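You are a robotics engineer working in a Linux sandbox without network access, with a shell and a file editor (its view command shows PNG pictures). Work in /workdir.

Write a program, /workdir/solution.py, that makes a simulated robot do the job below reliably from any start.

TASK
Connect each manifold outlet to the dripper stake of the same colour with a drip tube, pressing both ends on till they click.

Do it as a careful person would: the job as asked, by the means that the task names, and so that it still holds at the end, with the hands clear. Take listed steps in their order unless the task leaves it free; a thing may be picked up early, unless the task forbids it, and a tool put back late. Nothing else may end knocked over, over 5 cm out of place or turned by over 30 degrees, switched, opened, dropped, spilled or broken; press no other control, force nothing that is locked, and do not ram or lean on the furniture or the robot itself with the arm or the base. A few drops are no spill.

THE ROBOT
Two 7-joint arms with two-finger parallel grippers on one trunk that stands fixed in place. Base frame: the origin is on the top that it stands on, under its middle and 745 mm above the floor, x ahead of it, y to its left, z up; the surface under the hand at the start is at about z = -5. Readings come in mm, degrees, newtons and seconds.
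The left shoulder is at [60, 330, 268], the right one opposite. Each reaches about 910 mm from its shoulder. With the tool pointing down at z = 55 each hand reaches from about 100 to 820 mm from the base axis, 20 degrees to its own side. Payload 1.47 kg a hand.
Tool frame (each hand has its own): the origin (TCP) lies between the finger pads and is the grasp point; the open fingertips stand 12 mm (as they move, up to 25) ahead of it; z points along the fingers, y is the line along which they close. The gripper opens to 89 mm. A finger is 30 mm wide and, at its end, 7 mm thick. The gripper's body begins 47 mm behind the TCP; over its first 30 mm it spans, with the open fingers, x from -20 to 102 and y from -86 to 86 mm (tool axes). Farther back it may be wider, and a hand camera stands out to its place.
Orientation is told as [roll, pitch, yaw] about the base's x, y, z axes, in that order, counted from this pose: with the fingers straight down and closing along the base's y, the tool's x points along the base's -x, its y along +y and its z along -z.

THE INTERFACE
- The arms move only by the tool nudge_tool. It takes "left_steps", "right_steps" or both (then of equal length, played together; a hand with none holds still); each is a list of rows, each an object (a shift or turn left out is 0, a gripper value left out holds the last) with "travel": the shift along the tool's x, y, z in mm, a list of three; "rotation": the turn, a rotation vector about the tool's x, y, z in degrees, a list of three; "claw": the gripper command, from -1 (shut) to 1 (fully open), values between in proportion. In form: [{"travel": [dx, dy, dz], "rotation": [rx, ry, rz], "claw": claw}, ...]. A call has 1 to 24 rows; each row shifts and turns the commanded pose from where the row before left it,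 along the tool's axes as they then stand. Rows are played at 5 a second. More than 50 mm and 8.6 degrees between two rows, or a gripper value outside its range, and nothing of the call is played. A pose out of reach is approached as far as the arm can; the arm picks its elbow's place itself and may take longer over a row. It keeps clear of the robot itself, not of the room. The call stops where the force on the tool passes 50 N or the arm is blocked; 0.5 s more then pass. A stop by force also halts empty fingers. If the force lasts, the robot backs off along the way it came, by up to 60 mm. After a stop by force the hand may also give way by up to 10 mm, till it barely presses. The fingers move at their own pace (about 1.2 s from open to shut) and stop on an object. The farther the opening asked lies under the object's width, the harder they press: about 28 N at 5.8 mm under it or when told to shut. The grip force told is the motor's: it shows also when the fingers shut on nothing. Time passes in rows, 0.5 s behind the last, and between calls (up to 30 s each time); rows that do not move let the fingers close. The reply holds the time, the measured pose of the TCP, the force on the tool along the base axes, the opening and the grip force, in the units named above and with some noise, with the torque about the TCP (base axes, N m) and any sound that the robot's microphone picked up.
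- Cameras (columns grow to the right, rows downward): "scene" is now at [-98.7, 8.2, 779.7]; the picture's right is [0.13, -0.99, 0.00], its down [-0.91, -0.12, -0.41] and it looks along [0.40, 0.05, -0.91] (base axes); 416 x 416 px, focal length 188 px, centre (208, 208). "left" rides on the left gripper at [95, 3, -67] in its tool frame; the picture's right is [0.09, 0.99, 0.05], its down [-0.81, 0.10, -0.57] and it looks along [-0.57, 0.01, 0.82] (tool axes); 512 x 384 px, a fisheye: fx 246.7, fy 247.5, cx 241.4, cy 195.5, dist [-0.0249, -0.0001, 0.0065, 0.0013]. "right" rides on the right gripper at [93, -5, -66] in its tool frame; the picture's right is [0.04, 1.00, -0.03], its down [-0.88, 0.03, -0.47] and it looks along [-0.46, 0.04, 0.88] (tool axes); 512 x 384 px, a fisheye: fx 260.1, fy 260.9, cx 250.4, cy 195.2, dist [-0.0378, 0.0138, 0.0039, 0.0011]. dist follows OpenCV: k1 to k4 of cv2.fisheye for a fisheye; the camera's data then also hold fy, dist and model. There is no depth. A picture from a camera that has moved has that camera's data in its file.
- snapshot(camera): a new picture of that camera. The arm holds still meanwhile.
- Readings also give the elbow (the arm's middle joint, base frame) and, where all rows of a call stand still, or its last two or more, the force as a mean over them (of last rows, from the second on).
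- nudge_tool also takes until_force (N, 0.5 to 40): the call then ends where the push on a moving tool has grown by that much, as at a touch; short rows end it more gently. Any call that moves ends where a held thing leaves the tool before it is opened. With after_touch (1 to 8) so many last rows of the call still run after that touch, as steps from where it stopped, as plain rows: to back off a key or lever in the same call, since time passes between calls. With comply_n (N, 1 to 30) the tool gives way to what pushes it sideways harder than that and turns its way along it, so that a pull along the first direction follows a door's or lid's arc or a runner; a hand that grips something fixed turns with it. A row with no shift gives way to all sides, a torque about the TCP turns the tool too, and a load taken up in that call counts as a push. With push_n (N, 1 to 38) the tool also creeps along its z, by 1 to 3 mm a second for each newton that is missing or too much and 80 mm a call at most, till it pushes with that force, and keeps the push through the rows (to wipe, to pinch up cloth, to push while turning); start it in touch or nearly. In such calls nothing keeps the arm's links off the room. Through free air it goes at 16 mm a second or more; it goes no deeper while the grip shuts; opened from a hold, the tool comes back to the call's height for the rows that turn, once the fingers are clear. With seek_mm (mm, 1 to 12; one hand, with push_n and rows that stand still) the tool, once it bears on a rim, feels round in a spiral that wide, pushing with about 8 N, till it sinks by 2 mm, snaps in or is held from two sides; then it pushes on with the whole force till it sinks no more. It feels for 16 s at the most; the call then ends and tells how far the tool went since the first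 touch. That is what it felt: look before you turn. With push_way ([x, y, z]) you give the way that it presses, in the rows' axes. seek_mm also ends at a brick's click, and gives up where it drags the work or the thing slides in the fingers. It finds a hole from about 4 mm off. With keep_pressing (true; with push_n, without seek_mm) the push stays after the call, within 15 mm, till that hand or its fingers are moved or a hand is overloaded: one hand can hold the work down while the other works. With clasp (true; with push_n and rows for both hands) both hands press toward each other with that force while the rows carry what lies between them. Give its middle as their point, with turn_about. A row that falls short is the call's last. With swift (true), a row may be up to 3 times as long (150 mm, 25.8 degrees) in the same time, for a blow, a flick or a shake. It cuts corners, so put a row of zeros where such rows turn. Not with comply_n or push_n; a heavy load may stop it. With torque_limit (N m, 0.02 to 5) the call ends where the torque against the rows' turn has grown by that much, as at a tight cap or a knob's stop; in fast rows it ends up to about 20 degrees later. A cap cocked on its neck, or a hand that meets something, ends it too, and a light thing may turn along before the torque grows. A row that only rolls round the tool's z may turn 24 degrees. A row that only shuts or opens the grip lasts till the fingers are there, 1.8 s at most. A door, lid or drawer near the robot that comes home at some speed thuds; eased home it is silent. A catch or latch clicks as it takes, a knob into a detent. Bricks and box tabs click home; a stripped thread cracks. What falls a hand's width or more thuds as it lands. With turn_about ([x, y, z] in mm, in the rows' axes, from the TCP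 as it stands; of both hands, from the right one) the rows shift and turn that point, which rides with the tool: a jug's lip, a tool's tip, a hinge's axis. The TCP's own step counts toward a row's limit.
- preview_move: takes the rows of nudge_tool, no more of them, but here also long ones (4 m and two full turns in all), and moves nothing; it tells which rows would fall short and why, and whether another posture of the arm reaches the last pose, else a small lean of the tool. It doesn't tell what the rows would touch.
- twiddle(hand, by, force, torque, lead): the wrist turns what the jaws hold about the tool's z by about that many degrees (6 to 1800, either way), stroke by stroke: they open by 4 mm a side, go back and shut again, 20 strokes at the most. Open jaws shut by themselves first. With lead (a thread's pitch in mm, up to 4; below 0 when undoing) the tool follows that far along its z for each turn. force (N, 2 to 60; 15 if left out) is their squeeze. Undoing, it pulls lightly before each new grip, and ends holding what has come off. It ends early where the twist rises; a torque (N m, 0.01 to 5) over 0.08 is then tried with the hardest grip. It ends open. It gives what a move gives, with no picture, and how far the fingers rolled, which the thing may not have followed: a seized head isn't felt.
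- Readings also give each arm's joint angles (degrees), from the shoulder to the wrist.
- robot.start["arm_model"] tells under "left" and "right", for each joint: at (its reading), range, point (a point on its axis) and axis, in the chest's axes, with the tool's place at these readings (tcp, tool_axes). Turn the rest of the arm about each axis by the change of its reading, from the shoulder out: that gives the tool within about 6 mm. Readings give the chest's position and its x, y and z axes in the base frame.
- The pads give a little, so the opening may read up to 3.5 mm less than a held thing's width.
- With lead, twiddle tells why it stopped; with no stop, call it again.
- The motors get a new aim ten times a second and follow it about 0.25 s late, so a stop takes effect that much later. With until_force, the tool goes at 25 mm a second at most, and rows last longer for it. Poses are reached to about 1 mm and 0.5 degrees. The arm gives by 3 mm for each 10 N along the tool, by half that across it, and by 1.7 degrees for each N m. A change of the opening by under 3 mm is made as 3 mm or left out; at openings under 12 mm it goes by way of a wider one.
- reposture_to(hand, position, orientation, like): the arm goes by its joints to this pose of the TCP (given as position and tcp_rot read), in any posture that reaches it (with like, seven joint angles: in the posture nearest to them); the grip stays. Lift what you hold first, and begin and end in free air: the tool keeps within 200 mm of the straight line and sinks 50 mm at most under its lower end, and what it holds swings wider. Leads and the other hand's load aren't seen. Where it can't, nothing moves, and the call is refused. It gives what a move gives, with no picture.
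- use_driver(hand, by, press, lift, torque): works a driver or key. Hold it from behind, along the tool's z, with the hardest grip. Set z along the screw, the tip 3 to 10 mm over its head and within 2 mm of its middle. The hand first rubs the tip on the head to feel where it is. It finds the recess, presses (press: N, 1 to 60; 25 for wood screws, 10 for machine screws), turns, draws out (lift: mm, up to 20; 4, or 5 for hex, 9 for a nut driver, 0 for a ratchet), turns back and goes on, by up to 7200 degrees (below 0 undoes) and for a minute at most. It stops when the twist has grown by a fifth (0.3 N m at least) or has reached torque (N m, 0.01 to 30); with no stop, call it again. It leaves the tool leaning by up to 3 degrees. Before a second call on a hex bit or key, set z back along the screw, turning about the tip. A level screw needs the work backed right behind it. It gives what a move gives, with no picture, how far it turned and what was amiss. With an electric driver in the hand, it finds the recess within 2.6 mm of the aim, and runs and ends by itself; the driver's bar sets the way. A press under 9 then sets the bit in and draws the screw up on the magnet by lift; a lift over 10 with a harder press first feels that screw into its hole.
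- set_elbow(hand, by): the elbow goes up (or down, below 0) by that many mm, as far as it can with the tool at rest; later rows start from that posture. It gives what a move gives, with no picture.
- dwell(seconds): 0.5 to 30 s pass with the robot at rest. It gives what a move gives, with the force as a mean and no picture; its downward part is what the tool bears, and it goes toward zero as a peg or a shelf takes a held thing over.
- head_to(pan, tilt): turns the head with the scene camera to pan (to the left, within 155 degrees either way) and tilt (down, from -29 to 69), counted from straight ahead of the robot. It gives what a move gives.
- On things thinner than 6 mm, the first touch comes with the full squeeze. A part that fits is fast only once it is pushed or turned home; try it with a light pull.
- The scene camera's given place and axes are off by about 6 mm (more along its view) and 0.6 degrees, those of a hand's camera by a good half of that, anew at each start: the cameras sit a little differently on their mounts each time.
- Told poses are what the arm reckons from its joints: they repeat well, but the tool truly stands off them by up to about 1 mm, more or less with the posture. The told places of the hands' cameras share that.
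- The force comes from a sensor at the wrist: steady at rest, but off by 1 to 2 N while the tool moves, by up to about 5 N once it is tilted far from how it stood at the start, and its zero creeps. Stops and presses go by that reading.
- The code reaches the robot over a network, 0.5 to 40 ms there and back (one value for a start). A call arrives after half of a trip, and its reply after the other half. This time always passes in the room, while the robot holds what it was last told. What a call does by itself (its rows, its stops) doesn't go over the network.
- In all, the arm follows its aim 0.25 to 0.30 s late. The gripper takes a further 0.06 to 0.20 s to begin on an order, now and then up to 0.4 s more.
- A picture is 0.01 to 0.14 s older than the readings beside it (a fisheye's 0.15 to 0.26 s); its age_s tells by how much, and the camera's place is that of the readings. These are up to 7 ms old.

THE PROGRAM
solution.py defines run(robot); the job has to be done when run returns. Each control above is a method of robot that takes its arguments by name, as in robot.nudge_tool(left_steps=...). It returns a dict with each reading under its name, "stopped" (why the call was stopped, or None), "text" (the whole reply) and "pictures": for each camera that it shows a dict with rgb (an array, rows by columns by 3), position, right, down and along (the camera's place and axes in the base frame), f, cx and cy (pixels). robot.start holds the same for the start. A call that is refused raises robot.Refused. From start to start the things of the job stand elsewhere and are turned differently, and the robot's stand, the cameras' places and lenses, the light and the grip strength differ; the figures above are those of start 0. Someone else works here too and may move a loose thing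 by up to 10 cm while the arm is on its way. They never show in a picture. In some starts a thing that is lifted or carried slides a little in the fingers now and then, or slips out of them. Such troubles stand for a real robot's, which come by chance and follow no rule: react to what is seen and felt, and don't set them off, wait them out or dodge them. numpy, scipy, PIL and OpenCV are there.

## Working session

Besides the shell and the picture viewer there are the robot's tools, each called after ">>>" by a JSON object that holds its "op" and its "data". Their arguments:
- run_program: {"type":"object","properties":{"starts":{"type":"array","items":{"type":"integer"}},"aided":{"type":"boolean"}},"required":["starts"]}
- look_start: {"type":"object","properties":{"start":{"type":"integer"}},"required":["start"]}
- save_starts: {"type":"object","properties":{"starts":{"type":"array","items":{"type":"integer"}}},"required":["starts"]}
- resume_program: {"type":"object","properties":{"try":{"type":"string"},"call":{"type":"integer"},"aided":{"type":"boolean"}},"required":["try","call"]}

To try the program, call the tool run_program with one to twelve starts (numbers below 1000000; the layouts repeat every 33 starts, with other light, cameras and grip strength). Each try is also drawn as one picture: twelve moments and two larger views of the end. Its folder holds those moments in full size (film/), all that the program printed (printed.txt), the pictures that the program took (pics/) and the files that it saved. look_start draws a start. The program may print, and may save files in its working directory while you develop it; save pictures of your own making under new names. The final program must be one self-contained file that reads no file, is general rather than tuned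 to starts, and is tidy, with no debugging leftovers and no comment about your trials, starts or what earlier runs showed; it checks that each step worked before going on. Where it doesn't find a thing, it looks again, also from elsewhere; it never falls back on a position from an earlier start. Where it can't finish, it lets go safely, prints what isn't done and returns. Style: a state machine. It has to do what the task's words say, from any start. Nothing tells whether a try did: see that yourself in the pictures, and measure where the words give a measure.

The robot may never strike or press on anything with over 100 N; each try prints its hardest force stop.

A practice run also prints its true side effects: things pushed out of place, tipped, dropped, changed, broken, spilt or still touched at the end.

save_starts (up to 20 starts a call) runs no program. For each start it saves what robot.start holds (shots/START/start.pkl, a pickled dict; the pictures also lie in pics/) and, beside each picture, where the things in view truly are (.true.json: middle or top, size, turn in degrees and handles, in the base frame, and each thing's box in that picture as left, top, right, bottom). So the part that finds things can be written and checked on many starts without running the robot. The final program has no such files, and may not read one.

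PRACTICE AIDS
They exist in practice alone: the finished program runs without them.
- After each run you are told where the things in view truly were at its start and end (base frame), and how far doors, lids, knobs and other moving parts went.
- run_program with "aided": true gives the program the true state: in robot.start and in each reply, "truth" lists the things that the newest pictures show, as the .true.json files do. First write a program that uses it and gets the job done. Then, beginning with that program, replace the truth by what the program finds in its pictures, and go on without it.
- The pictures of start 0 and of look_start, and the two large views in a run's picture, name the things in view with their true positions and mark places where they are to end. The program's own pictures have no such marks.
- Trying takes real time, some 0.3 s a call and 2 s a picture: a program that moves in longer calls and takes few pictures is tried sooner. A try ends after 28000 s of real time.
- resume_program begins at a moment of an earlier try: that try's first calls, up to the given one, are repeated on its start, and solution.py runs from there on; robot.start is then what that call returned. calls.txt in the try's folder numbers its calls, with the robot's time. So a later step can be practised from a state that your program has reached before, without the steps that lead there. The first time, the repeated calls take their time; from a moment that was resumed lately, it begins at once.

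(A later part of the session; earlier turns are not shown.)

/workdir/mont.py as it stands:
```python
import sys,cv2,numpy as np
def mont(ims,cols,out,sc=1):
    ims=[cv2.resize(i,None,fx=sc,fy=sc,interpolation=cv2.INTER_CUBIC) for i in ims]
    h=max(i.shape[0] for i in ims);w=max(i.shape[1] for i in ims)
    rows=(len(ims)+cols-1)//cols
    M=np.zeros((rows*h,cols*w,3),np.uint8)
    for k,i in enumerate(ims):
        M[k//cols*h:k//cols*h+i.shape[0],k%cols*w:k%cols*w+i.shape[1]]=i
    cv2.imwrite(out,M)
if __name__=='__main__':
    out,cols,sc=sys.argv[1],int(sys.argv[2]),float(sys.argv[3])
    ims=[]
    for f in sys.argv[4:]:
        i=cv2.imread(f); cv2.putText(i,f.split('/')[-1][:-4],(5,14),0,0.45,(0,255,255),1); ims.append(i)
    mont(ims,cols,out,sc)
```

```bash
cd /workdir && ls && wc -l src/*.py dev.py && cat src/a_geometry.py && cat src/d_arms.py
```

```text
__pycache__
build.sh
cal14.pkl
dev.py
e1.py
e2.py
e3.py
e4.py
e5.py
e6.py
e7.py
e8.py
e9.py
last.sh
lib0.py
mont.py
off.py
pics
runs
shots
solution.py
src
start0
t1.py
t2.py
t3.py
t4.py
t5.py
t6.py
tail.py
v
  110 src/a_geometry.py
  266 src/b_vision.py
  153 src/c_connectors.py
  113 src/d_arms.py
  387 src/e_job.py
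   38 dev.py
 1067 total
"""Connects each manifold outlet to the dripper stake of its colour with a drip tube.

One hand lifts a tube so that its far connector hangs mouth down, and the other hand takes
that connector. The first hand lets go and takes the end that now hangs. Both connectors are
set on their barbs and pressed till they snap. Lengths are in mm, angles in degrees.
"""
from collections import Counter, namedtuple
from dataclasses import dataclass, field
from itertools import combinations, product

import cv2
import numpy as np
from scipy import ndimage
from scipy.optimize import least_squares, linear_sum_assignment
from scipy.spatial.transform import Rotation

HANDS = ("left", "right")
SIDE = {"left": 1, "right": -1}
OTHER = {"left": "right", "right": "left"}
SHOULDER = {hand: np.array([60.0, 330.0 * SIDE[hand], 268.0]) for hand in HANDS}
FEET = np.array([(60.0, 330.0, 60.0), (60.0, -330.0, 60.0), (0.0, 0.0, 52.0)])     # x, y, radius
UP = np.array([0.0, 0.0, 1.0])
FINGERTIP = 24.0                        # ahead of the TCP, with the jaws nearly shut


# ---------------------------------------------------------------- geometry

# yaw is the heading of the hand camera's side, counted on past 180 as the wrist is wound.
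Pose = namedtuple("Pose", "p R yaw")


def norm(v):
    return np.linalg.norm(v, axis=-1)


def unit(v):
    v = np.asarray(v, float)
    return v / np.maximum(norm(v), 1e-9)[..., None]


def wrap(angle):
    return (angle + 180.0) % 360.0 - 180.0


def toward(angle):
    t = np.radians(angle)
    return np.stack([np.cos(t), np.sin(t), 0.0 * t], axis=-1)


def heading(v):
    return float(np.degrees(np.arctan2(v[1], v[0])))


def angle_between(a, b):
    return float(np.degrees(np.arccos(np.clip(unit(a) @ unit(b), -1.0, 1.0))))


def turn(vector):
    return Rotation.from_rotvec(vector, degrees=True).as_matrix()


def turn_vector(R):
    return Rotation.from_matrix(R).as_rotvec(degrees=True)


def at_height(p, z):
    return np.array([p[0], p[1], z])


def tool_axes(yaw, lean=0.0, way=-UP):
    """Axes of a tool that points along `way`, then leans its wrist to the camera's side."""
    z = unit(way)
    x = unit(toward(yaw) - z * (z @ toward(yaw)))
    return np.column_stack([x, np.cross(z, x), z]) @ turn([0.0, -lean, 0.0])


def tool_pose(place, yaw, lean=0.0, way=-UP, point=(0.0, 0.0, 0.0)):
    """The pose that brings `point` of the tool to `place`."""
    R = tool_axes(yaw, lean, way)
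    return Pose(np.asarray(place, float) - R @ point, R, yaw)


def shifted(pose, by):
    return pose._replace(p=pose.p + by)


def yaw_and_swing(R, near):
    """Splits an orientation into a yaw close to `near` and the tilt that remains."""
    axis = unit(np.cross(R[:, 2], -UP))
    upright = turn(axis * angle_between(R[:, 2], -UP)) @ R
    return near + wrap(heading(upright[:, 0]) - near), turn_vector(upright.T @ R)


def between(a, b, t):
    """The pose a share t of the way from a to b; the yaw goes the way that the wrist allows."""
    (yaw_a, swing_a), (yaw_b, swing_b) = yaw_and_swing(a.R, a.yaw), yaw_and_swing(b.R, b.yaw)
    yaw = yaw_a + t * (yaw_b - yaw_a)
    R = tool_axes(yaw) @ turn(swing_a + t * (swing_b - swing_a))
    return Pose(a.p + t * (b.p - a.p), R, yaw)


def turn_needed(a, b):
    (yaw_a, swing_a), (yaw_b, swing_b) = yaw_and_swing(a.R, a.yaw), yaw_and_swing(b.R, b.yaw)
    return abs(yaw_b - yaw_a) + norm(swing_b - swing_a)


def row_between(a, b):
    return {"travel": (a.R.T @ (b.p - a.p)).tolist(), "rotation": turn_vector(a.R.T @ b.R).tolist()}


# ---------------------------------------------------------------- the arms

GIVE = np.array([0.6, 0.6, 0.3])        # mm that an arm yields per newton, along the tool's axes


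class Trouble(Exception):
    """A step did not work."""


def claw(opening):
    return opening / 44.5 - 1.0


class Arms:
    """Moves the hands to poses in the base frame and keeps the latest readings."""

    def __init__(self, robot):
        self.robot = robot
        self.readings = robot.start
        self.mounting = {hand: np.zeros(6) for hand in HANDS}
        self.winding = {hand: 0.0 for hand in HANDS}

    def pose(self, hand):
        p = np.array(self.readings[hand + "_position"], float)
        R = Rotation.from_euler("xyz", self.readings[hand + "_tcp_rot"], degrees=True).as_matrix()
        R = R @ tool_axes(180.0)
        return Pose(p, R, yaw_and_swing(R, self.winding[hand])[0])

    def force(self, hand):
        return np.array(self.readings[hand + "_ft_force"], float)

    def opening(self, hand):
        return self.readings[hand + "_opening"]

    def holds(self, hand):
        return 13.0 < self.opening(hand) < 20.0 and self.readings[hand + "_gripper_force"] > 10.0

    def play(self, rows, **options):
        half_way = {hand: self.pose(hand).yaw - sum(row.get("rotation", UP * 0)[2] for row in hand_rows) / 2
                    for hand, hand_rows in rows.items()}
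        self.readings = self.robot.nudge_tool(**{hand + "_steps": rows[hand] for hand in rows}, **options)
        self.winding.update(half_way)
        return self.readings

    def rows_along(self, paths, step, turn_step=8.4):
        """Rows that take each hand through its poses, the hands keeping pace."""
        legs = {hand: list(zip([self.pose(hand)] + path, path)) for hand, path in paths.items()}
        rows = {hand: [] for hand in paths}
        for together in zip(*legs.values()):
            count = 1 + int(max(max(norm(b.p - a.p) / step, turn_needed(a, b) / turn_step)
                                for a, b in together))
            for hand, (a, b) in zip(legs, together):
                poses = [between(a, b, i / count) for i in range(count + 1)]
                rows[hand] += [row_between(*pair) for pair in zip(poses, poses[1:])]
        return rows

    def reaches(self, paths):
        rows = self.rows_along(paths, 150.0, 35.0)
        reply = self.robot.preview_move(**{hand + "_steps": rows[hand][:24] for hand in paths})
        return "every row is in reach" in reply["text"]

    def move_together(self, paths, step=45.0, opening=None):
        rows = self.rows_along(paths, step)
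        if opening is not None:
            for hand_rows in rows.values():
                hand_rows[0]["claw"] = claw(opening)
        for i in range(0, max(map(len, rows.values())), 24):
            reply = self.play({hand: hand_rows[i:i + 24] for hand, hand_rows in rows.items()})
            if reply["stopped"]:
                raise Trouble(reply["stopped"])
            if "out of reach" in reply["text"]:
                break
        for hand, path in paths.items():
            now = self.pose(hand)
            if norm(now.p - path[-1].p) > 8.0 or norm(turn_vector(now.R.T @ path[-1].R)) > 5.0:
                raise Trouble(f"the {hand} hand fell short of {np.round(path[-1].p)}")

    def move(self, hand, *path, step=45.0, opening=None):
        self.move_together({hand: list(path)}, step, opening)

    def move_exactly(self, hand, goal):
        for _ in range(3):
            self.move(hand, goal, step=12.0)
            if norm(self.pose(hand).p - goal.p) < 0.7:
                break

    def touch_down(self, hand, depth):
        """Lowers the hand by `depth` at most, till it touches."""
        self.play(self.rows_along({hand: [shifted(self.pose(hand), -depth * UP)]}, 2.0), until_force=4.0)

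    def set_jaws(self, hand, opening):
        self.play({hand: [{"claw": claw(opening)}]})

    def rest(self, seconds):
        self.readings = self.robot.dwell(seconds=seconds)

    def reposture(self, hand, goal):
        """Goes by the joints to a pose, with the elbow up and the wrist unwound."""
        swing = -SIDE[hand] * heading(goal.p - SHOULDER[hand])
        like = [swing, -20.0, 0.0, 120.0, 0.0, 80.0, SIDE[hand] * goal.yaw + swing]
        angles = Rotation.from_matrix(goal.R @ tool_axes(180.0).T).as_euler("xyz", degrees=True)
        self.readings = self.robot.reposture_to(hand=hand, position=goal.p.tolist(),
                                                orientation=angles.tolist(), like=like)
        self.winding[hand] = goal.yaw
        if self.readings["stopped"]:
            raise Trouble(self.readings["stopped"])

    def look(self, hand):
        self.rest(0.5)                  # a picture is older than the pose that comes with it
        picture = self.robot.snapshot(camera=hand)["pictures"][hand]
        return View(picture, self.mounting[hand], self.pose(hand), self.opening(hand))
```

```bash
cd /workdir && cat src/e_job.py
```

```text
# ---------------------------------------------------------------- grips

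LEAN = 45.0                             # between the tool and a connector held for mounting
MOUNT_GRIP = Connector(np.array([8.2, 0.0, 19.5]), turn([0.0, LEAN, 0.0]) @ UP)     # in the tool's frame
CLEAR_HEIGHT = 320.0                    # of the TCP over the bench, for travelling
HANDOVER_V = 240.0                      # tubes change hands over the bare strip behind the planter

Pick = namedtuple("Pick", "hand connector yaw lean opening merit")
End = namedtuple("End", "top yaw taking_yaw")       # a hand's port, and its yaw there and when taking


def gripper_points(opening):
    """Points on the gripper's hull, in the tool's frame."""
    half = opening / 2
    layers = [((-15, 0, 15), (half, half + 8), FINGERTIP), ((-15, 15), (half + 14,), 0.0),
              ((-15, 15), (half + 38,), -30.0), ((-32, 32), (20, 55), -61.0),
              ((60, 102), (15,), -47.0), ((-57, 120), (20,), -85.0), ((-57, 50), (45,), -130.0)]
    return np.array([(x, side * y, z) for xs, ys, z in layers for x, y, side in product(xs, ys, (-1, 1))])


def in_base(pose, points):
    return pose.p + points @ pose.R.T


def wound(hand, place, yaw):
    """The yaw, give or take full turns, that the wrist reaches most easily at a place."""
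    ahead = heading(place - SHOULDER[hand])
    return ahead + wrap(yaw - ahead)


def pick_pose(bench, connector, yaw, lean):
    """The pose with the fingertips at the bench top on both sides of a lying connector."""
    corner = np.array([15.0 * np.sign(lean), 0.0, FINGERTIP])
    place = connector.centre + np.sign(lean) * min(12.0, 170.0 / max(abs(lean), 1.0)) * toward(yaw)
    return tool_pose(at_height(place, bench.z), yaw, lean, point=corner)


def possible_picks(bench, connectors):
    """Ways to pick up the connectors that keep the gripper clear, the most promising first."""
    picks = []
    for connector, hand, flip in product(connectors, HANDS, (0.0, 180.0)):
        yaw = wound(hand, connector.centre, heading(connector.mouth) + flip)
        others = np.array([other.centre + along * other.mouth for other in connectors
                           if other is not connector for along in (-45, -30, -15, 0, 8)]).reshape(-1, 3)
        for lean, opening in product((0.0, -18.0, 18.0, -32.0, 32.0), (38.0, 27.0)):
            pose = pick_pose(bench, connector, yaw, lean)
            hull = in_base(pose, gripper_points(opening))
            room = bench.clearance(hull).min()
            room = norm((hull[:12, None] - others)[..., :2]).min(initial=room + 6.0) - 6.0
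            wrist = (in_base(pose, -250.0 * UP) - SHOULDER[hand])[:2]
            winding = abs(yaw - heading(wrist))
            merit = min(room, 16.0) + 0.4 * opening + 20.0 * connector.score - 0.25 * abs(lean)
            merit -= 0.4 * max(0.0, 210.0 - norm(wrist)) + 0.1 * max(0.0, norm(wrist) - 520.0)
            merit -= 0.2 * max(0.0, winding - 110.0) + 1.0 * (flip == 0.0)
            merit -= 20.0 * (SIDE[hand] * bench.local(connector.centre)[0] < 0.0)
            if room > 1.0 and winding < 172.0 and 130.0 < norm(wrist) < 780.0:
                picks.append(Pick(hand, connector, yaw, lean, opening, merit))
    return sorted(picks, key=lambda pick: -pick.merit)


def mount_pose(end, grip, height):
    """The pose that holds a connector upright, its mouth at a height over a collar."""
    lean = np.degrees(np.arctan2(grip.mouth[0], grip.mouth[2]))
    return tool_pose(end.top + height * UP, end.yaw, lean, point=grip.centre + BODY_HALF * grip.mouth)


def backed_off(pose, by, aside=0.0):
    return shifted(pose, pose.R @ [0.0, aside, -by])


# ---------------------------------------------------------------- the state machine

class Job:
    """Each state is a method that does one step, checks it and returns the next state."""

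    def __init__(self, robot):
        self.arms = Arms(robot)
        self.bench = None
        self.queues = {}            # by the hand that serves the stake: the pairs still to be joined
        self.ends = None            # the pair being joined, as an End for each hand
        self.pick = None
        self.grips = {}             # by hand: the held connector in the tool's frame
        self.mountable = set()      # hands whose grip is fit for mounting
        self.tries = Counter()

    def run(self):
        state = self.survey
        while state:
            note(self, state.__name__)
            state = state()

    # ---- places

    def park_pose(self, hand):
        side = SIDE[hand]
        y = side * max(side * self.bench.origin[1] + 350.0, 150.0)
        return tool_pose([390.0, y, self.bench.z + CLEAR_HEIGHT], 0.0, -10.0)

    def raised(self, pose, height=CLEAR_HEIGHT):
        return pose._replace(p=at_height(pose.p, max(pose.p[2], self.bench.z + height)))

    def park(self, *hands):
        arms = self.arms
        arms.move_together({hand: [self.raised(arms.pose(hand), 290.0)] for hand in hands})
        for hand in hands:
            try:
                arms.reposture(hand, self.park_pose(hand))
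            except arms.robot.Refused as refusal:
                print(refusal)
                arms.move(hand, self.park_pose(hand))
                arms.reposture(hand, self.park_pose(hand))

    def handover_place(self, height):
        side = SIDE[self.stake_hand]
        u = -side * 60.0 - self.bench.point(0.0, HANDOVER_V, 0.0)[1]
        return self.bench.point(side * np.clip(side * u, -200.0, 80.0), HANDOVER_V, height)

    # ---- states: getting to know the bench

    def survey(self):
        arms = self.arms
        for hand in sorted(HANDS, key=lambda hand: -abs(arms.pose(hand).p[1])):
            arms.reposture(hand, tool_pose([340.0, 260.0 * SIDE[hand], 330.0], 0.0))
        for x, y in product((300.0, 400.0), (150.0, 330.0)):
            arms.move_together({hand: [tool_pose([x, y * SIDE[hand], 330.0], 0.0)] for hand in HANDS})
            for hand in HANDS:
                tops = find_ports(arms.look(hand))
                if tops is not None:
                    self.bench = Bench(tops)
                    return self.measure_ports
        raise Trouble("the outlets and stakes are not to be seen")

    def measure_ports(self):
        arms, views, colours = self.arms, {}, {}
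        self.park(*HANDS)
        for hand in HANDS:
            side = SIDE[hand]
            arms.move(hand, tool_pose(self.bench.point(0.0, -20.0, 290.0), self.bench.yaw))
            views[hand] = [arms.look(hand)]
            tops = find_ports(views[hand][0])
            if tops is None:
                raise Trouble("the outlets and stakes are not where they seemed")
            bench = self.bench = Bench(tops)
            colours[hand] = [collar_colour(views[hand][0], top) for top in tops]
            for u, v, height, yaw, lean in ((110, -60, 200, 75, 35), (0, 0, 215, 0, 30),
                                            (10, -60, 180, -90, -30), (0, -100, 200, -160, 30)):
                pose = tool_pose(bench.point(side * u, v, height), bench.yaw + side * yaw, lean)
                if arms.reaches({hand: [pose]}):
                    arms.move(hand, pose)
                    views[hand].append(arms.look(hand))
            self.park(hand)
        tops, scatter = adjust_ports(views, tops, colours)
        self.bench = Bench(tops)
        self.partners, mismatch = pair_by_colour(colours)
        print('ports', [len(v) for v in views.values()], round(scatter, 2), round(mismatch, 3), self.partners, self.bench.origin)
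        if scatter > 0.8 or mismatch > 0.12:
            raise Trouble("the collars do not fit the pictures")
        return self.plan_order

    def reachable_ends(self, stake, stake_hand):
        """How both hands can stand at a pair of ports, leaning apart; None if they can't."""
        bench, side, ends = self.bench, SIDE[stake_hand], {}
        roles = {stake_hand: (bench.stakes[stake], 90.0, (18.0, 12.0, 28.0)),
                 OTHER[stake_hand]: (bench.outlets[self.partners[stake]], 180.0,
                                     (-10.0, 10.0, -30.0, 30.0, -50.0, 50.0, -65.0))}
        for hand, (top, yaw, swings) in roles.items():
            for swing in swings:
                ends[hand] = End(top, bench.yaw + side * (yaw + swing), bench.yaw + side * yaw)
                hull = in_base(mount_pose(ends[hand], MOUNT_GRIP, 0.0), gripper_points(30.0))
                clear = (norm(hull[:, None, :2] - FEET[:, :2]) - FEET[:, 2]).min() > 15.0
                poses = {each: mount_pose(end, MOUNT_GRIP, -8.0) for each, end in ends.items()}
                paths = {each: [self.raised(pose, 250.0), pose, backed_off(pose, 50.0)]
                         for each, pose in poses.items()}
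                if clear and self.arms.reaches(paths):
                    break
            else:
                return None
        return ends

    def plan_order(self):
        """Each hand serves a run of stakes from the middle outward, so that it leans over bare ones."""
        ends = {key: self.reachable_ends(*key) for key in product(range(PAIRS), HANDS)}
        print([v and [round(abs(e.yaw - self.bench.yaw)) for e in v.values()] for k, v in ends.items()])
        plans = [{"left": [(stake, ends[stake, "left"]) for stake in reversed(range(split))],
                  "right": [(stake, ends[stake, "right"]) for stake in range(split, PAIRS)]}
                 for split in sorted(range(PAIRS + 1), key=lambda split: abs(split - PAIRS // 2))]
        self.queues = min(plans, key=lambda plan: sum(not pair[1] for queue in plan.values() for pair in queue))
        return self.find_tube

    # ---- states: fetching a tube

    def find_tube(self):
        if not any(self.queues.values()):
            return None
        arms, bench, connectors = self.arms, self.bench, []
        for hand in HANDS:
            view = arms.look(hand)
            connectors += [new for new in lying_connectors(view, bench, view.p, 440.0)
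                           if all(norm(new.centre - known.centre) > 14.0 for known in connectors)]
        picks = possible_picks(bench, connectors)
        print('seen', len(connectors), 'picks', len(picks))
        for pick in picks[:40]:
            pose = pick_pose(bench, pick.connector, pick.yaw, pick.lean)
            if arms.reaches({pick.hand: [self.raised(pose, 200.0), pose]}):
                self.pick = pick
                return self.grasp
        raise Trouble("no loose tube is to be had")

    def grasp(self):
        arms, bench, pick = self.arms, self.bench, self.pick
        hand = pick.hand
        pose = pick_pose(bench, pick.connector, pick.yaw, pick.lean)
        arms.move(hand, self.raised(pose, 220.0), shifted(pose, 90.0 * UP), opening=pick.opening + 8.0)
        seen = [connector for connector in lying_connectors(arms.look(hand), bench, pose.p, 80.0)
                if norm(connector.centre - pick.connector.centre) < 14.0
                and angle_between(connector.mouth, pick.connector.mouth) < 30.0]
        if not seen:
            raise Trouble("the connector is not where it was seen")
        connector = min(seen, key=lambda connector: norm(connector.centre - pick.connector.centre))
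        yaw = pick.yaw + wrap(heading(connector.mouth) - heading(pick.connector.mouth))
        pose = pick_pose(bench, connector, yaw, pick.lean)
        print('pick', hand, connector.centre, round(yaw), pick[3:5], round(pick.merit), check(self, connector))
        arms.move(hand, shifted(pose, 70.0 * UP), shifted(pose, 22.0 * UP), step=25.0, opening=pick.opening)
        arms.play(arms.rows_along({hand: [shifted(pose, -6.0 * UP)]}, 3.0), until_force=4.0)
        touched = arms.pose(hand)
        if touched.p[2] > pose.p[2] + 7.0:
            raise Trouble("the fingers met something above the bench")
        arms.move(hand, shifted(touched, 2.5 * UP))
        arms.set_jaws(hand, 0.0)
        print('  touch', round(touched.p[2] - pose.p[2], 1), 'opening', arms.opening(hand))
        if not arms.holds(hand):
            raise Trouble("the jaws missed the connector")
        now = arms.pose(hand)
        self.grips = {hand: Connector((connector.centre - now.p) @ now.R, connector.mouth @ now.R)}
        self.stake_hand = OTHER[hand] if self.queues[OTHER[hand]] else hand
        self.ends = self.queues[self.stake_hand][0][1]
        return self.carry

    def carry(self):
        """Takes the tube round the planter and holds it so that the far connector hangs free."""
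        arms, bench = self.arms, self.bench
        (hand, grip), = self.grips.items()
        now = arms.pose(hand)
        u, v, _ = bench.local(now.p)
        self.hanging = self.handover_place(150.0)
        mouth_yaw = self.ends[hand].taking_yaw
        place = self.hanging + 75.0 * toward(mouth_yaw) + 205.0 * UP
        yaw = wound(hand, place, mouth_yaw + (0.0 if grip.mouth[0] > 0 else 180.0))
        goal = tool_pose(place, yaw, self.pick.lean, point=grip.centre)
        lane = np.sign(u) * 290.0
        corners = [(lane, min(v, 60.0)), (lane, 170.0)] if v < 150.0 else []
        path = [shifted(now, 60.0 * UP), self.raised(now, 200.0)]
        for share, corner in zip((0.4, 0.8), corners):
            place = bench.point(*corner, CLEAR_HEIGHT + 20.0)
            path.append(between(now, goal, share)._replace(p=np.maximum(place, [280.0, -np.inf, -np.inf])))
        arms.move(hand, *path, goal, step=35.0)
        return self.take

    # ---- states: changing hands

    def take(self):
        """The free hand finds the hanging connector and grips it for mounting."""
        arms, bench = self.arms, self.bench
        holder, = self.grips
        hand = OTHER[holder]
        yaw, views = self.ends[hand].taking_yaw, []
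        pose = tool_pose(self.hanging + 85.0 * toward(yaw) + 120.0 * UP, yaw, LEAN)
        for aside in (-60.0, 60.0):
            arms.move(hand, backed_off(pose, 0.0, aside), opening=89.0)
            views.append(arms.look(hand))
        connector = hanging_connector(views, self.hanging)
        if connector.score < 0.08:
            raise Trouble("the hanging connector is not to be seen")
        print('hang', bench.local(connector.centre) - bench.local(self.hanging), 100 * bench.axes @ connector.mouth, round(connector.score, 2), check(self, connector))
        pose = tool_pose(connector.centre, yaw, LEAN, connector.mouth, MOUNT_GRIP.centre)
        arms.move(hand, backed_off(pose, 110.0), backed_off(pose, 40.0), step=25.0, opening=64.0)
        connector = fit_connector(views + [arms.look(hand)], connector, 2.0)
        arms.move_exactly(hand, tool_pose(connector.centre, yaw, LEAN, connector.mouth, MOUNT_GRIP.centre))
        arms.look(hand)
        arms.set_jaws(hand, 0.0)
        arms.look(hand)
        if not arms.holds(hand):
            raise Trouble("the jaws missed the hanging connector")
        self.grips[hand] = MOUNT_GRIP
        print('     held', arms.opening(hand), check_grip(self, hand))
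        self.mountable.add(hand)
        return self.bring if holder in self.mountable else self.let_hang

    def let_hang(self):
        """The hand with the unfit grip lets go, and the other holds that end out to it."""
        arms = self.arms
        holder, = self.mountable
        hand = OTHER[holder]
        arms.set_jaws(hand, 60.0)
        self.grips.pop(hand, None)
        away = toward(self.ends[hand].taking_yaw)
        place = self.handover_place(290.0)
        self.hanging = place + 60.0 * away - 95.0 * UP
        now = arms.pose(hand)
        arms.move(hand, backed_off(now, 30.0), tool_pose(place + 220.0 * away + 60.0 * UP, self.ends[hand].taking_yaw))
        way = -UP - 0.2 * away
        arms.move(holder, tool_pose(place, self.ends[holder].taking_yaw, LEAN, way, MOUNT_GRIP.centre), step=30.0)
        return self.take

    # ---- states: mounting

    def bring(self):
        arms = self.arms
        for hand in HANDS:
            arms.look(hand)
        goals = {hand: mount_pose(self.ends[hand], self.grips[hand], BARB + 10.0) for hand in HANDS}
        span = np.mean([arms.pose(hand).p - goals[hand].p for hand in HANDS], axis=0)
        paths = {}
        for hand, goal in goals.items():
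            above = self.raised(goal, 265.0)
            apart = arms.pose(hand)._replace(p=at_height(goal.p + span, above.p[2]))
            paths[hand] = [apart, above, shifted(goal, 25.0 * UP)]
        arms.move_together(paths, step=30.0)
        arms.move_together({hand: [goal] for hand, goal in goals.items()}, step=10.0)
        for hand in HANDS:
            arms.look(hand)
            print('over', hand, check_grip(self, hand))
        return self.seat

    def mouth_height(self, hand):
        grip = self.grips[hand]
        return in_base(self.arms.pose(hand), grip.centre + BODY_HALF * grip.mouth)[2] - self.ends[hand].top[2]

    def seat(self):
        arms = self.arms
        self.tare = {hand: arms.force(hand) for hand in HANDS}
        for hand in HANDS:
            above = mount_pose(self.ends[hand], self.grips[hand], BARB + 6.0)
            for back, aside in ((-0.7, 0.0), (-4.0, 0.0), (2.5, 0.0), (-1.0, 3.0), (-1.0, -3.0)):
                start = shifted(above, back * toward(above.yaw) + aside * above.R[:, 1])
                arms.move_exactly(hand, start)
                arms.touch_down(hand, BARB + 6.0)
                h0, t0 = self.mouth_height(hand), arms.readings['time']
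                if h0 > BARB - 4.5:
                    arms.play({hand: [{}, {}]}, push_n=10.0, seek_mm=3.0, push_way=(-UP @ start.R).tolist())
                now = arms.pose(hand)
                print('seat', hand, round(h0, 1), round(self.mouth_height(hand), 1), np.array([toward(now.yaw), now.R[:, 1]]) @ (now.p - above.p), round(arms.readings['time'] - t0))
                if self.mouth_height(hand) < BARB - 3.0 and norm((now.p - start.p)[:2]) < 5.5:
                    break
                arms.move(hand, now._replace(p=at_height(now.p, above.p[2])), step=4.0)
            else:
                raise Trouble("the connector did not find its barb")
        return self.press

    def push(self, hand, newtons):
        """One small step towards pushing straight down with that force; returns the push reached."""
        arms = self.arms
        missing = (arms.force(hand) - self.tare[hand]) * [0.7, 0.7, 1.0] - newtons * UP
        missing[2] = max(missing[2], -7.0)
        arms.play({hand: [{"travel": (GIVE * (missing @ arms.pose(hand).R)).tolist()}]})
        return (arms.force(hand) - self.tare[hand])[2]

    def press(self):
        arms = self.arms
        for hand in HANDS:
            trace = []
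            for _ in range(14):
                trace.append((round(self.push(hand, 36.0)), round(self.mouth_height(hand), 1)))
                if "snap" in str(arms.readings.get("heard")):
                    break
            else:
                print(trace)
                raise Trouble("the connector did not snap on")
            for _ in range(6):
                trace.append((round(self.push(hand, -4.0)), round(self.mouth_height(hand), 1)))
                if trace[-1][0] < -2.5:
                    break
            print('press', hand, ' '.join(f'{a}/{b}' for a, b in trace))
        return self.release

    def release(self):
        arms = self.arms
        arms.play({hand: [{"claw": 32.0 / 44.5 - 1.0}] for hand in HANDS})
        self.grips, self.mountable = {}, set()
        arms.move_together({hand: [backed_off(arms.pose(hand), 50.0)] for hand in HANDS}, step=15.0)
        self.park(*HANDS)
        self.queues[self.stake_hand].pop(0)
        return self.find_tube


def run(robot):
    Job(robot).run()
```

```bash
cd /workdir && cat dev.py && cat off.py tail.py last.sh build.sh && cat runs/022_start0/printed.txt | cut -c1-220
```

```text
# ---- development wrapper: records every call
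import pickle as _pickle, time as _time
np.set_printoptions(precision=1, suppress=True, linewidth=200)
class _Recorder:
    def __init__(s, robot):
        s._r = robot; s.start = robot.start; s.Refused = robot.Refused; s.log = []; s.note = ''; s.truth = None
    def __getattr__(s, name):
        f = getattr(s._r, name)
        def call(**k):
            r = f(**k)
            if name == 'snapshot': s.truth = r.get('truth')
            q = dict(r)
            if q.get('pictures'):
                q['pictures'] = {c: dict(p, rgb=cv2.imencode('.png', np.asarray(p['rgb'], np.uint8))[1]) for c, p in q['pictures'].items()} if name == 'snapshot' else None
            s.log.append((name, k, q, s.note)); return r
        return call
def note(job, name):
    job.arms.robot.note = dict(state=name, tops=job.bench and np.vstack([job.bench.outlets, job.bench.stakes]), mounting={h: m.copy() for h, m in job.arms.mounting.items()},
                               hanging=getattr(job, 'hanging', None), grips={h: tuple(g) for h, g in job.grips.items()}, ends=job.ends and {h: tuple(e) for h, e in job.ends.items()})
def _nearest(job, p):
    T = [t for t in job.arms.robot.truth or [] if t['name'] == 'tube connector']
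    return min(T, key=lambda t: norm(np.array(t['centre']) - p)) if T else None
def check(job, c):
    t = _nearest(job, c.centre)
    return t and f"err{c.centre - 4 * c.mouth - t['centre']} dtilt {angle_between(c.mouth, -UP) - t.get('tilt', 0):.0f}"
def check_grip(job, hand):
    pose = job.arms.pose(hand); g = job.grips[hand]; c = in_base(pose, g.centre); m = pose.R @ g.mouth; t = _nearest(job, c)
    if not t: return ''
    d = (np.array(t['centre']) + 4 * m - c) @ pose.R
    return f"n,y,m{np.array([d @ np.cross([0, 1, 0], g.mouth), d[1], d @ g.mouth])} tilt {angle_between(m, -UP):.0f}/{t.get('tilt', 0)}"
_run = run
def run(robot):
    rec = _Recorder(robot); t = _time.time()
    try: _run(rec)
    finally:
        _pickle.dump((robot.start, rec.log), open('log.pkl', 'wb')); print('calls', len(rec.log), 'real', round(_time.time() - t), 'cpu', round(_time.process_time()))
import pickle,glob,sys,json
for f in sorted(glob.glob('/workdir/src/*.py')): exec(compile(open(f).read(),f,'exec'))
from mont import mont
np.set_printoptions(precision=1,suppress=True,linewidth=220)
class Fake:
    def __init__(s,st): s.start=st
def load(run,start=None):
    d=glob.glob(f'/workdir/runs/{int(run):03d}_'+('*' if start is None else f'start{start}'))[0]
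    st,log=pickle.load(open(d+'/log.pkl','rb')); A=Arms(Fake(st)); V=[]
    for i,(n,k,r,note) in enumerate(log):
        if 'left_position' in r: A.readings=r
        if n=='snapshot' and k['camera']!='scene':
            h=k['camera']; pic=r['pictures'][h]
            if pic['rgb'].ndim<3: pic=dict(pic,rgb=cv2.imdecode(pic['rgb'],1))
            if note: A.mounting[h][:]=note['mounting'][h]
            v=View(pic,A.mounting[h],A.pose(h),A.opening(h)); v.hand=h; v.truth=r.get('truth'); v.call=i; v.note=note; v.readings=A.readings; V.append(v)
    A.dir=d; A.log=log
    return A,V
def bgr(v): return np.ascontiguousarray(v.rgb[...,::-1]).astype(np.uint8)
def crop(v,c,half=40,txt=None):
    p=v.project(c.centre).round().astype(int); k=160/(2*half)*1.5
    im=cv2.copyMakeBorder(bgr(v),100,100,100,100,0)[p[1]+100-half:p[1]+100+half,p[0]+100-half:p[0]+100+half]
    im=cv2.resize(im,None,fx=k,fy=k,interpolation=cv2.INTER_CUBIC)
    for q in cylinder_outline(v,c.centre,c.mouth,BODY_RADIUS,BODY_HALF).pixels:
        cv2.circle(im,tuple(np.round((q-p+half+.5)*k-.5).astype(int)),1,(0,0,255),-1)
    if txt: cv2.putText(im,txt,(2,12),0,0.42,(0,255,255),1)
    return im
def tnear(v,p):
    T=[t for t in v.truth or [] if t['name']=='tube connector']
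    return min(T,key=lambda t:norm(np.array(t['centre'])-p)) if T else None
def groups(V,state):
    G=[];last=None
    for v in V:
        if v.note['state']==state:
            if v.note is not last: G.append([])
            G[-1].append(v)
        last=v.note
    return G
exec(open('/workdir/off.py').read())
A,V=load(sys.argv[1],sys.argv[2] if sys.argv[2]!='-' else None)
a=int(sys.argv[3]); b=int(sys.argv[4]) if len(sys.argv)>4 else None
for i,(n,k,r,note) in list(enumerate(A.log))[a:b]:
    s=f"{i+1} {note['state']} {n} "+' '.join(f'{a}:{len(b) if isinstance(b,list) else b}' for a,b in k.items())
    if 'left_position' in r:
        A.readings=r
        for h in HANDS:
            if h+'_steps' in k or k.get('hand')==h: s+=f" | {A.pose(h).p} y{A.pose(h).yaw:.0f} J{np.array(r[h+'_joint angles']).round().astype(int)} F{A.force(h)} o{A.opening(h)}"
        s+=' '+str({a:b for a,b in r.items() if b and not a.startswith(('left_','right_','left joints','right joints','stopped in','chest','head p','time','text','pictures','truth'))} or '')
    elif n=='preview_move': s+=' '+r['text'][:400]
    print(s)
#!/bin/bash
# montage of the program's own pictures in the newest run
D=${4:-$(ls -d runs/* | tail -1)}; F=($(ls $D/pics/*.png | grep -v '/000_')); python3 mont.py v/a.png ${1:-3} ${2:-1} ${F[@]: -${3:-${#F[@]}}}
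#!/bin/bash
cd /workdir; cat src/*.py "$@" dev.py > solution.py; python3 -m py_compile solution.py && wc -l solution.py
ports [5, 5] 0.39 0.065 [2 0 1 4 3] [344.2  49.6  -6.9]
[[108, 170], [108, 170], [108, 170], [108, 170], [108, 170], [108, 170], [108, 190], [108, 170], [108, 170], [108, 190]]
seen 9 picks 230
pick left [355.5 325.7   3.3] 73 (0.0, 38.0) 51 err[-0.3 -1.4  0.3] dtilt 0
  touch 2.2 opening 16.8
hang [38.9  6.4 -9.9] [ 19.9 -29.1 -93.6] 0.54 err[-1.  -0.3 -0.1] dtilt 1
     held 16.8 n,y,m[-0.2  0.2 -0.9] tilt 21/20
hang [ 4.3  0.1 -4. ] [  0.   26.2 -96.5] 0.58 err[0.2 0.9 1.9] dtilt -1
     held 16.8 n,y,m[ 1.6 -0.4 -1.2] tilt 14/16
over left n,y,m[ 1.7  0.2 -1.6] tilt 0/2
over right n,y,m[-0.6 -0.5 -0.1] tilt 0/3
seat left 11.0 5.6 [-0.5 -0.7] 6
seat right 10.7 5.8 [ 1.4 -0.4] 10
press left 11/5.5 18/4.6 14/1.7 -14/2.3
press right 6/5.8 12/5.8 17/5.8 21/5.3 25/5.0 22/0.3 0/0.2 -1/0.4 -3/0.4
seen 6 picks 162
pick right [ 336.7 -265.9    3.3] 41 (0.0, 38.0) 50 err[-2.3 -2.6  0.3] dtilt 0
  touch 2.2 opening 16.8
hang [-39.7   1.6  -0.6] [-14.2 -31.6 -93.8] 0.38 err[ 0.8 -0.1 -0.8] dtilt 0
     held 16.8 n,y,m[-0.1  0.  -0.9] tilt 20/20
hang [ 2.3 -0.7  9.3] [  3.8  23.3 -97.2] 0.61 err[-0.8 -0.1  0.2] dtilt -1
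     held 16.8 n,y,m[ 0.1 -0.3 -1.2] tilt 12/15
over left n,y,m[ 0.4 -0.2 -1.3] tilt 0/2
over right n,y,m[ 0.1  0.1 -0.6] tilt 0/3
seat left 9.4 5.8 [-0.9  0.6] 6
seat right 11.3 6.6 [ 1.4 -0.2] 18
press left 8/6.0 14/5.8 18/5.2 24/4.2 16/0.3 -3/0.3
press right 13/6.6 18/6.5 21/5.8 25/5.1 29/4.9 27/1.1 -4/1.4
it found no way there; nothing moved
calls 235 real 474 cpu 9
Traceback (most recent call last):
  File "solution.py", line 749, in park
    arms.reposture(hand, self.park_pose(hand))
    ~~~~~~~~~~~~~~^^^^^^^^^^^^^^^^^^^^^^^^^^^^
  File "solution.py", line 631, in reposture
    self.readings = self.robot.reposture_to(hand=hand, position=goal.p.tolist(),
                    ~~~~~~~~~~~~~~~~~~~~~~~^^^^^^^^^^^^^^^^^^^^^^^^^^^^^^^^^^^^^
  File "solution.py", line 1041, in call
    r = f(**k)
Refused: it found no way there; nothing moved

During handling of the above exception, another exception occurred:

Traceback (most recent call last):
  File "solution.py", line 1065, in run
    try: _run(rec)
         ~~~~^^^^^
  File "solution.py", line 1029, in run
    Job(robot).run()
    ~~~~~~~~~~~~~~^^
  File "solution.py", line 732, in run
    state = state()
  File "solution.py", line 1023, in release
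    self.park(*HANDS)
    ~~~~~~~~~^^^^^^^^
  File "solution.py", line 753, in park
    arms.reposture(hand, self.park_pose(hand))
    ~~~~~~~~~~~~~~^^^^^^^^^^^^^^^^^^^^^^^^^^^^
  File "solution.py", line 631, in reposture
    self.readings = self.robot.reposture_to(hand=hand, position=goal.p.tolist(),
                    ~~~~~~~~~~~~~~~~~~~~~~~^^^^^^^^^^^^^^^^^^^^^^^^^^^^^^^^^^^^^
  File "solution.py", line 1041, in call
    r = f(**k)
Refused: it found no way there; nothing moved
```

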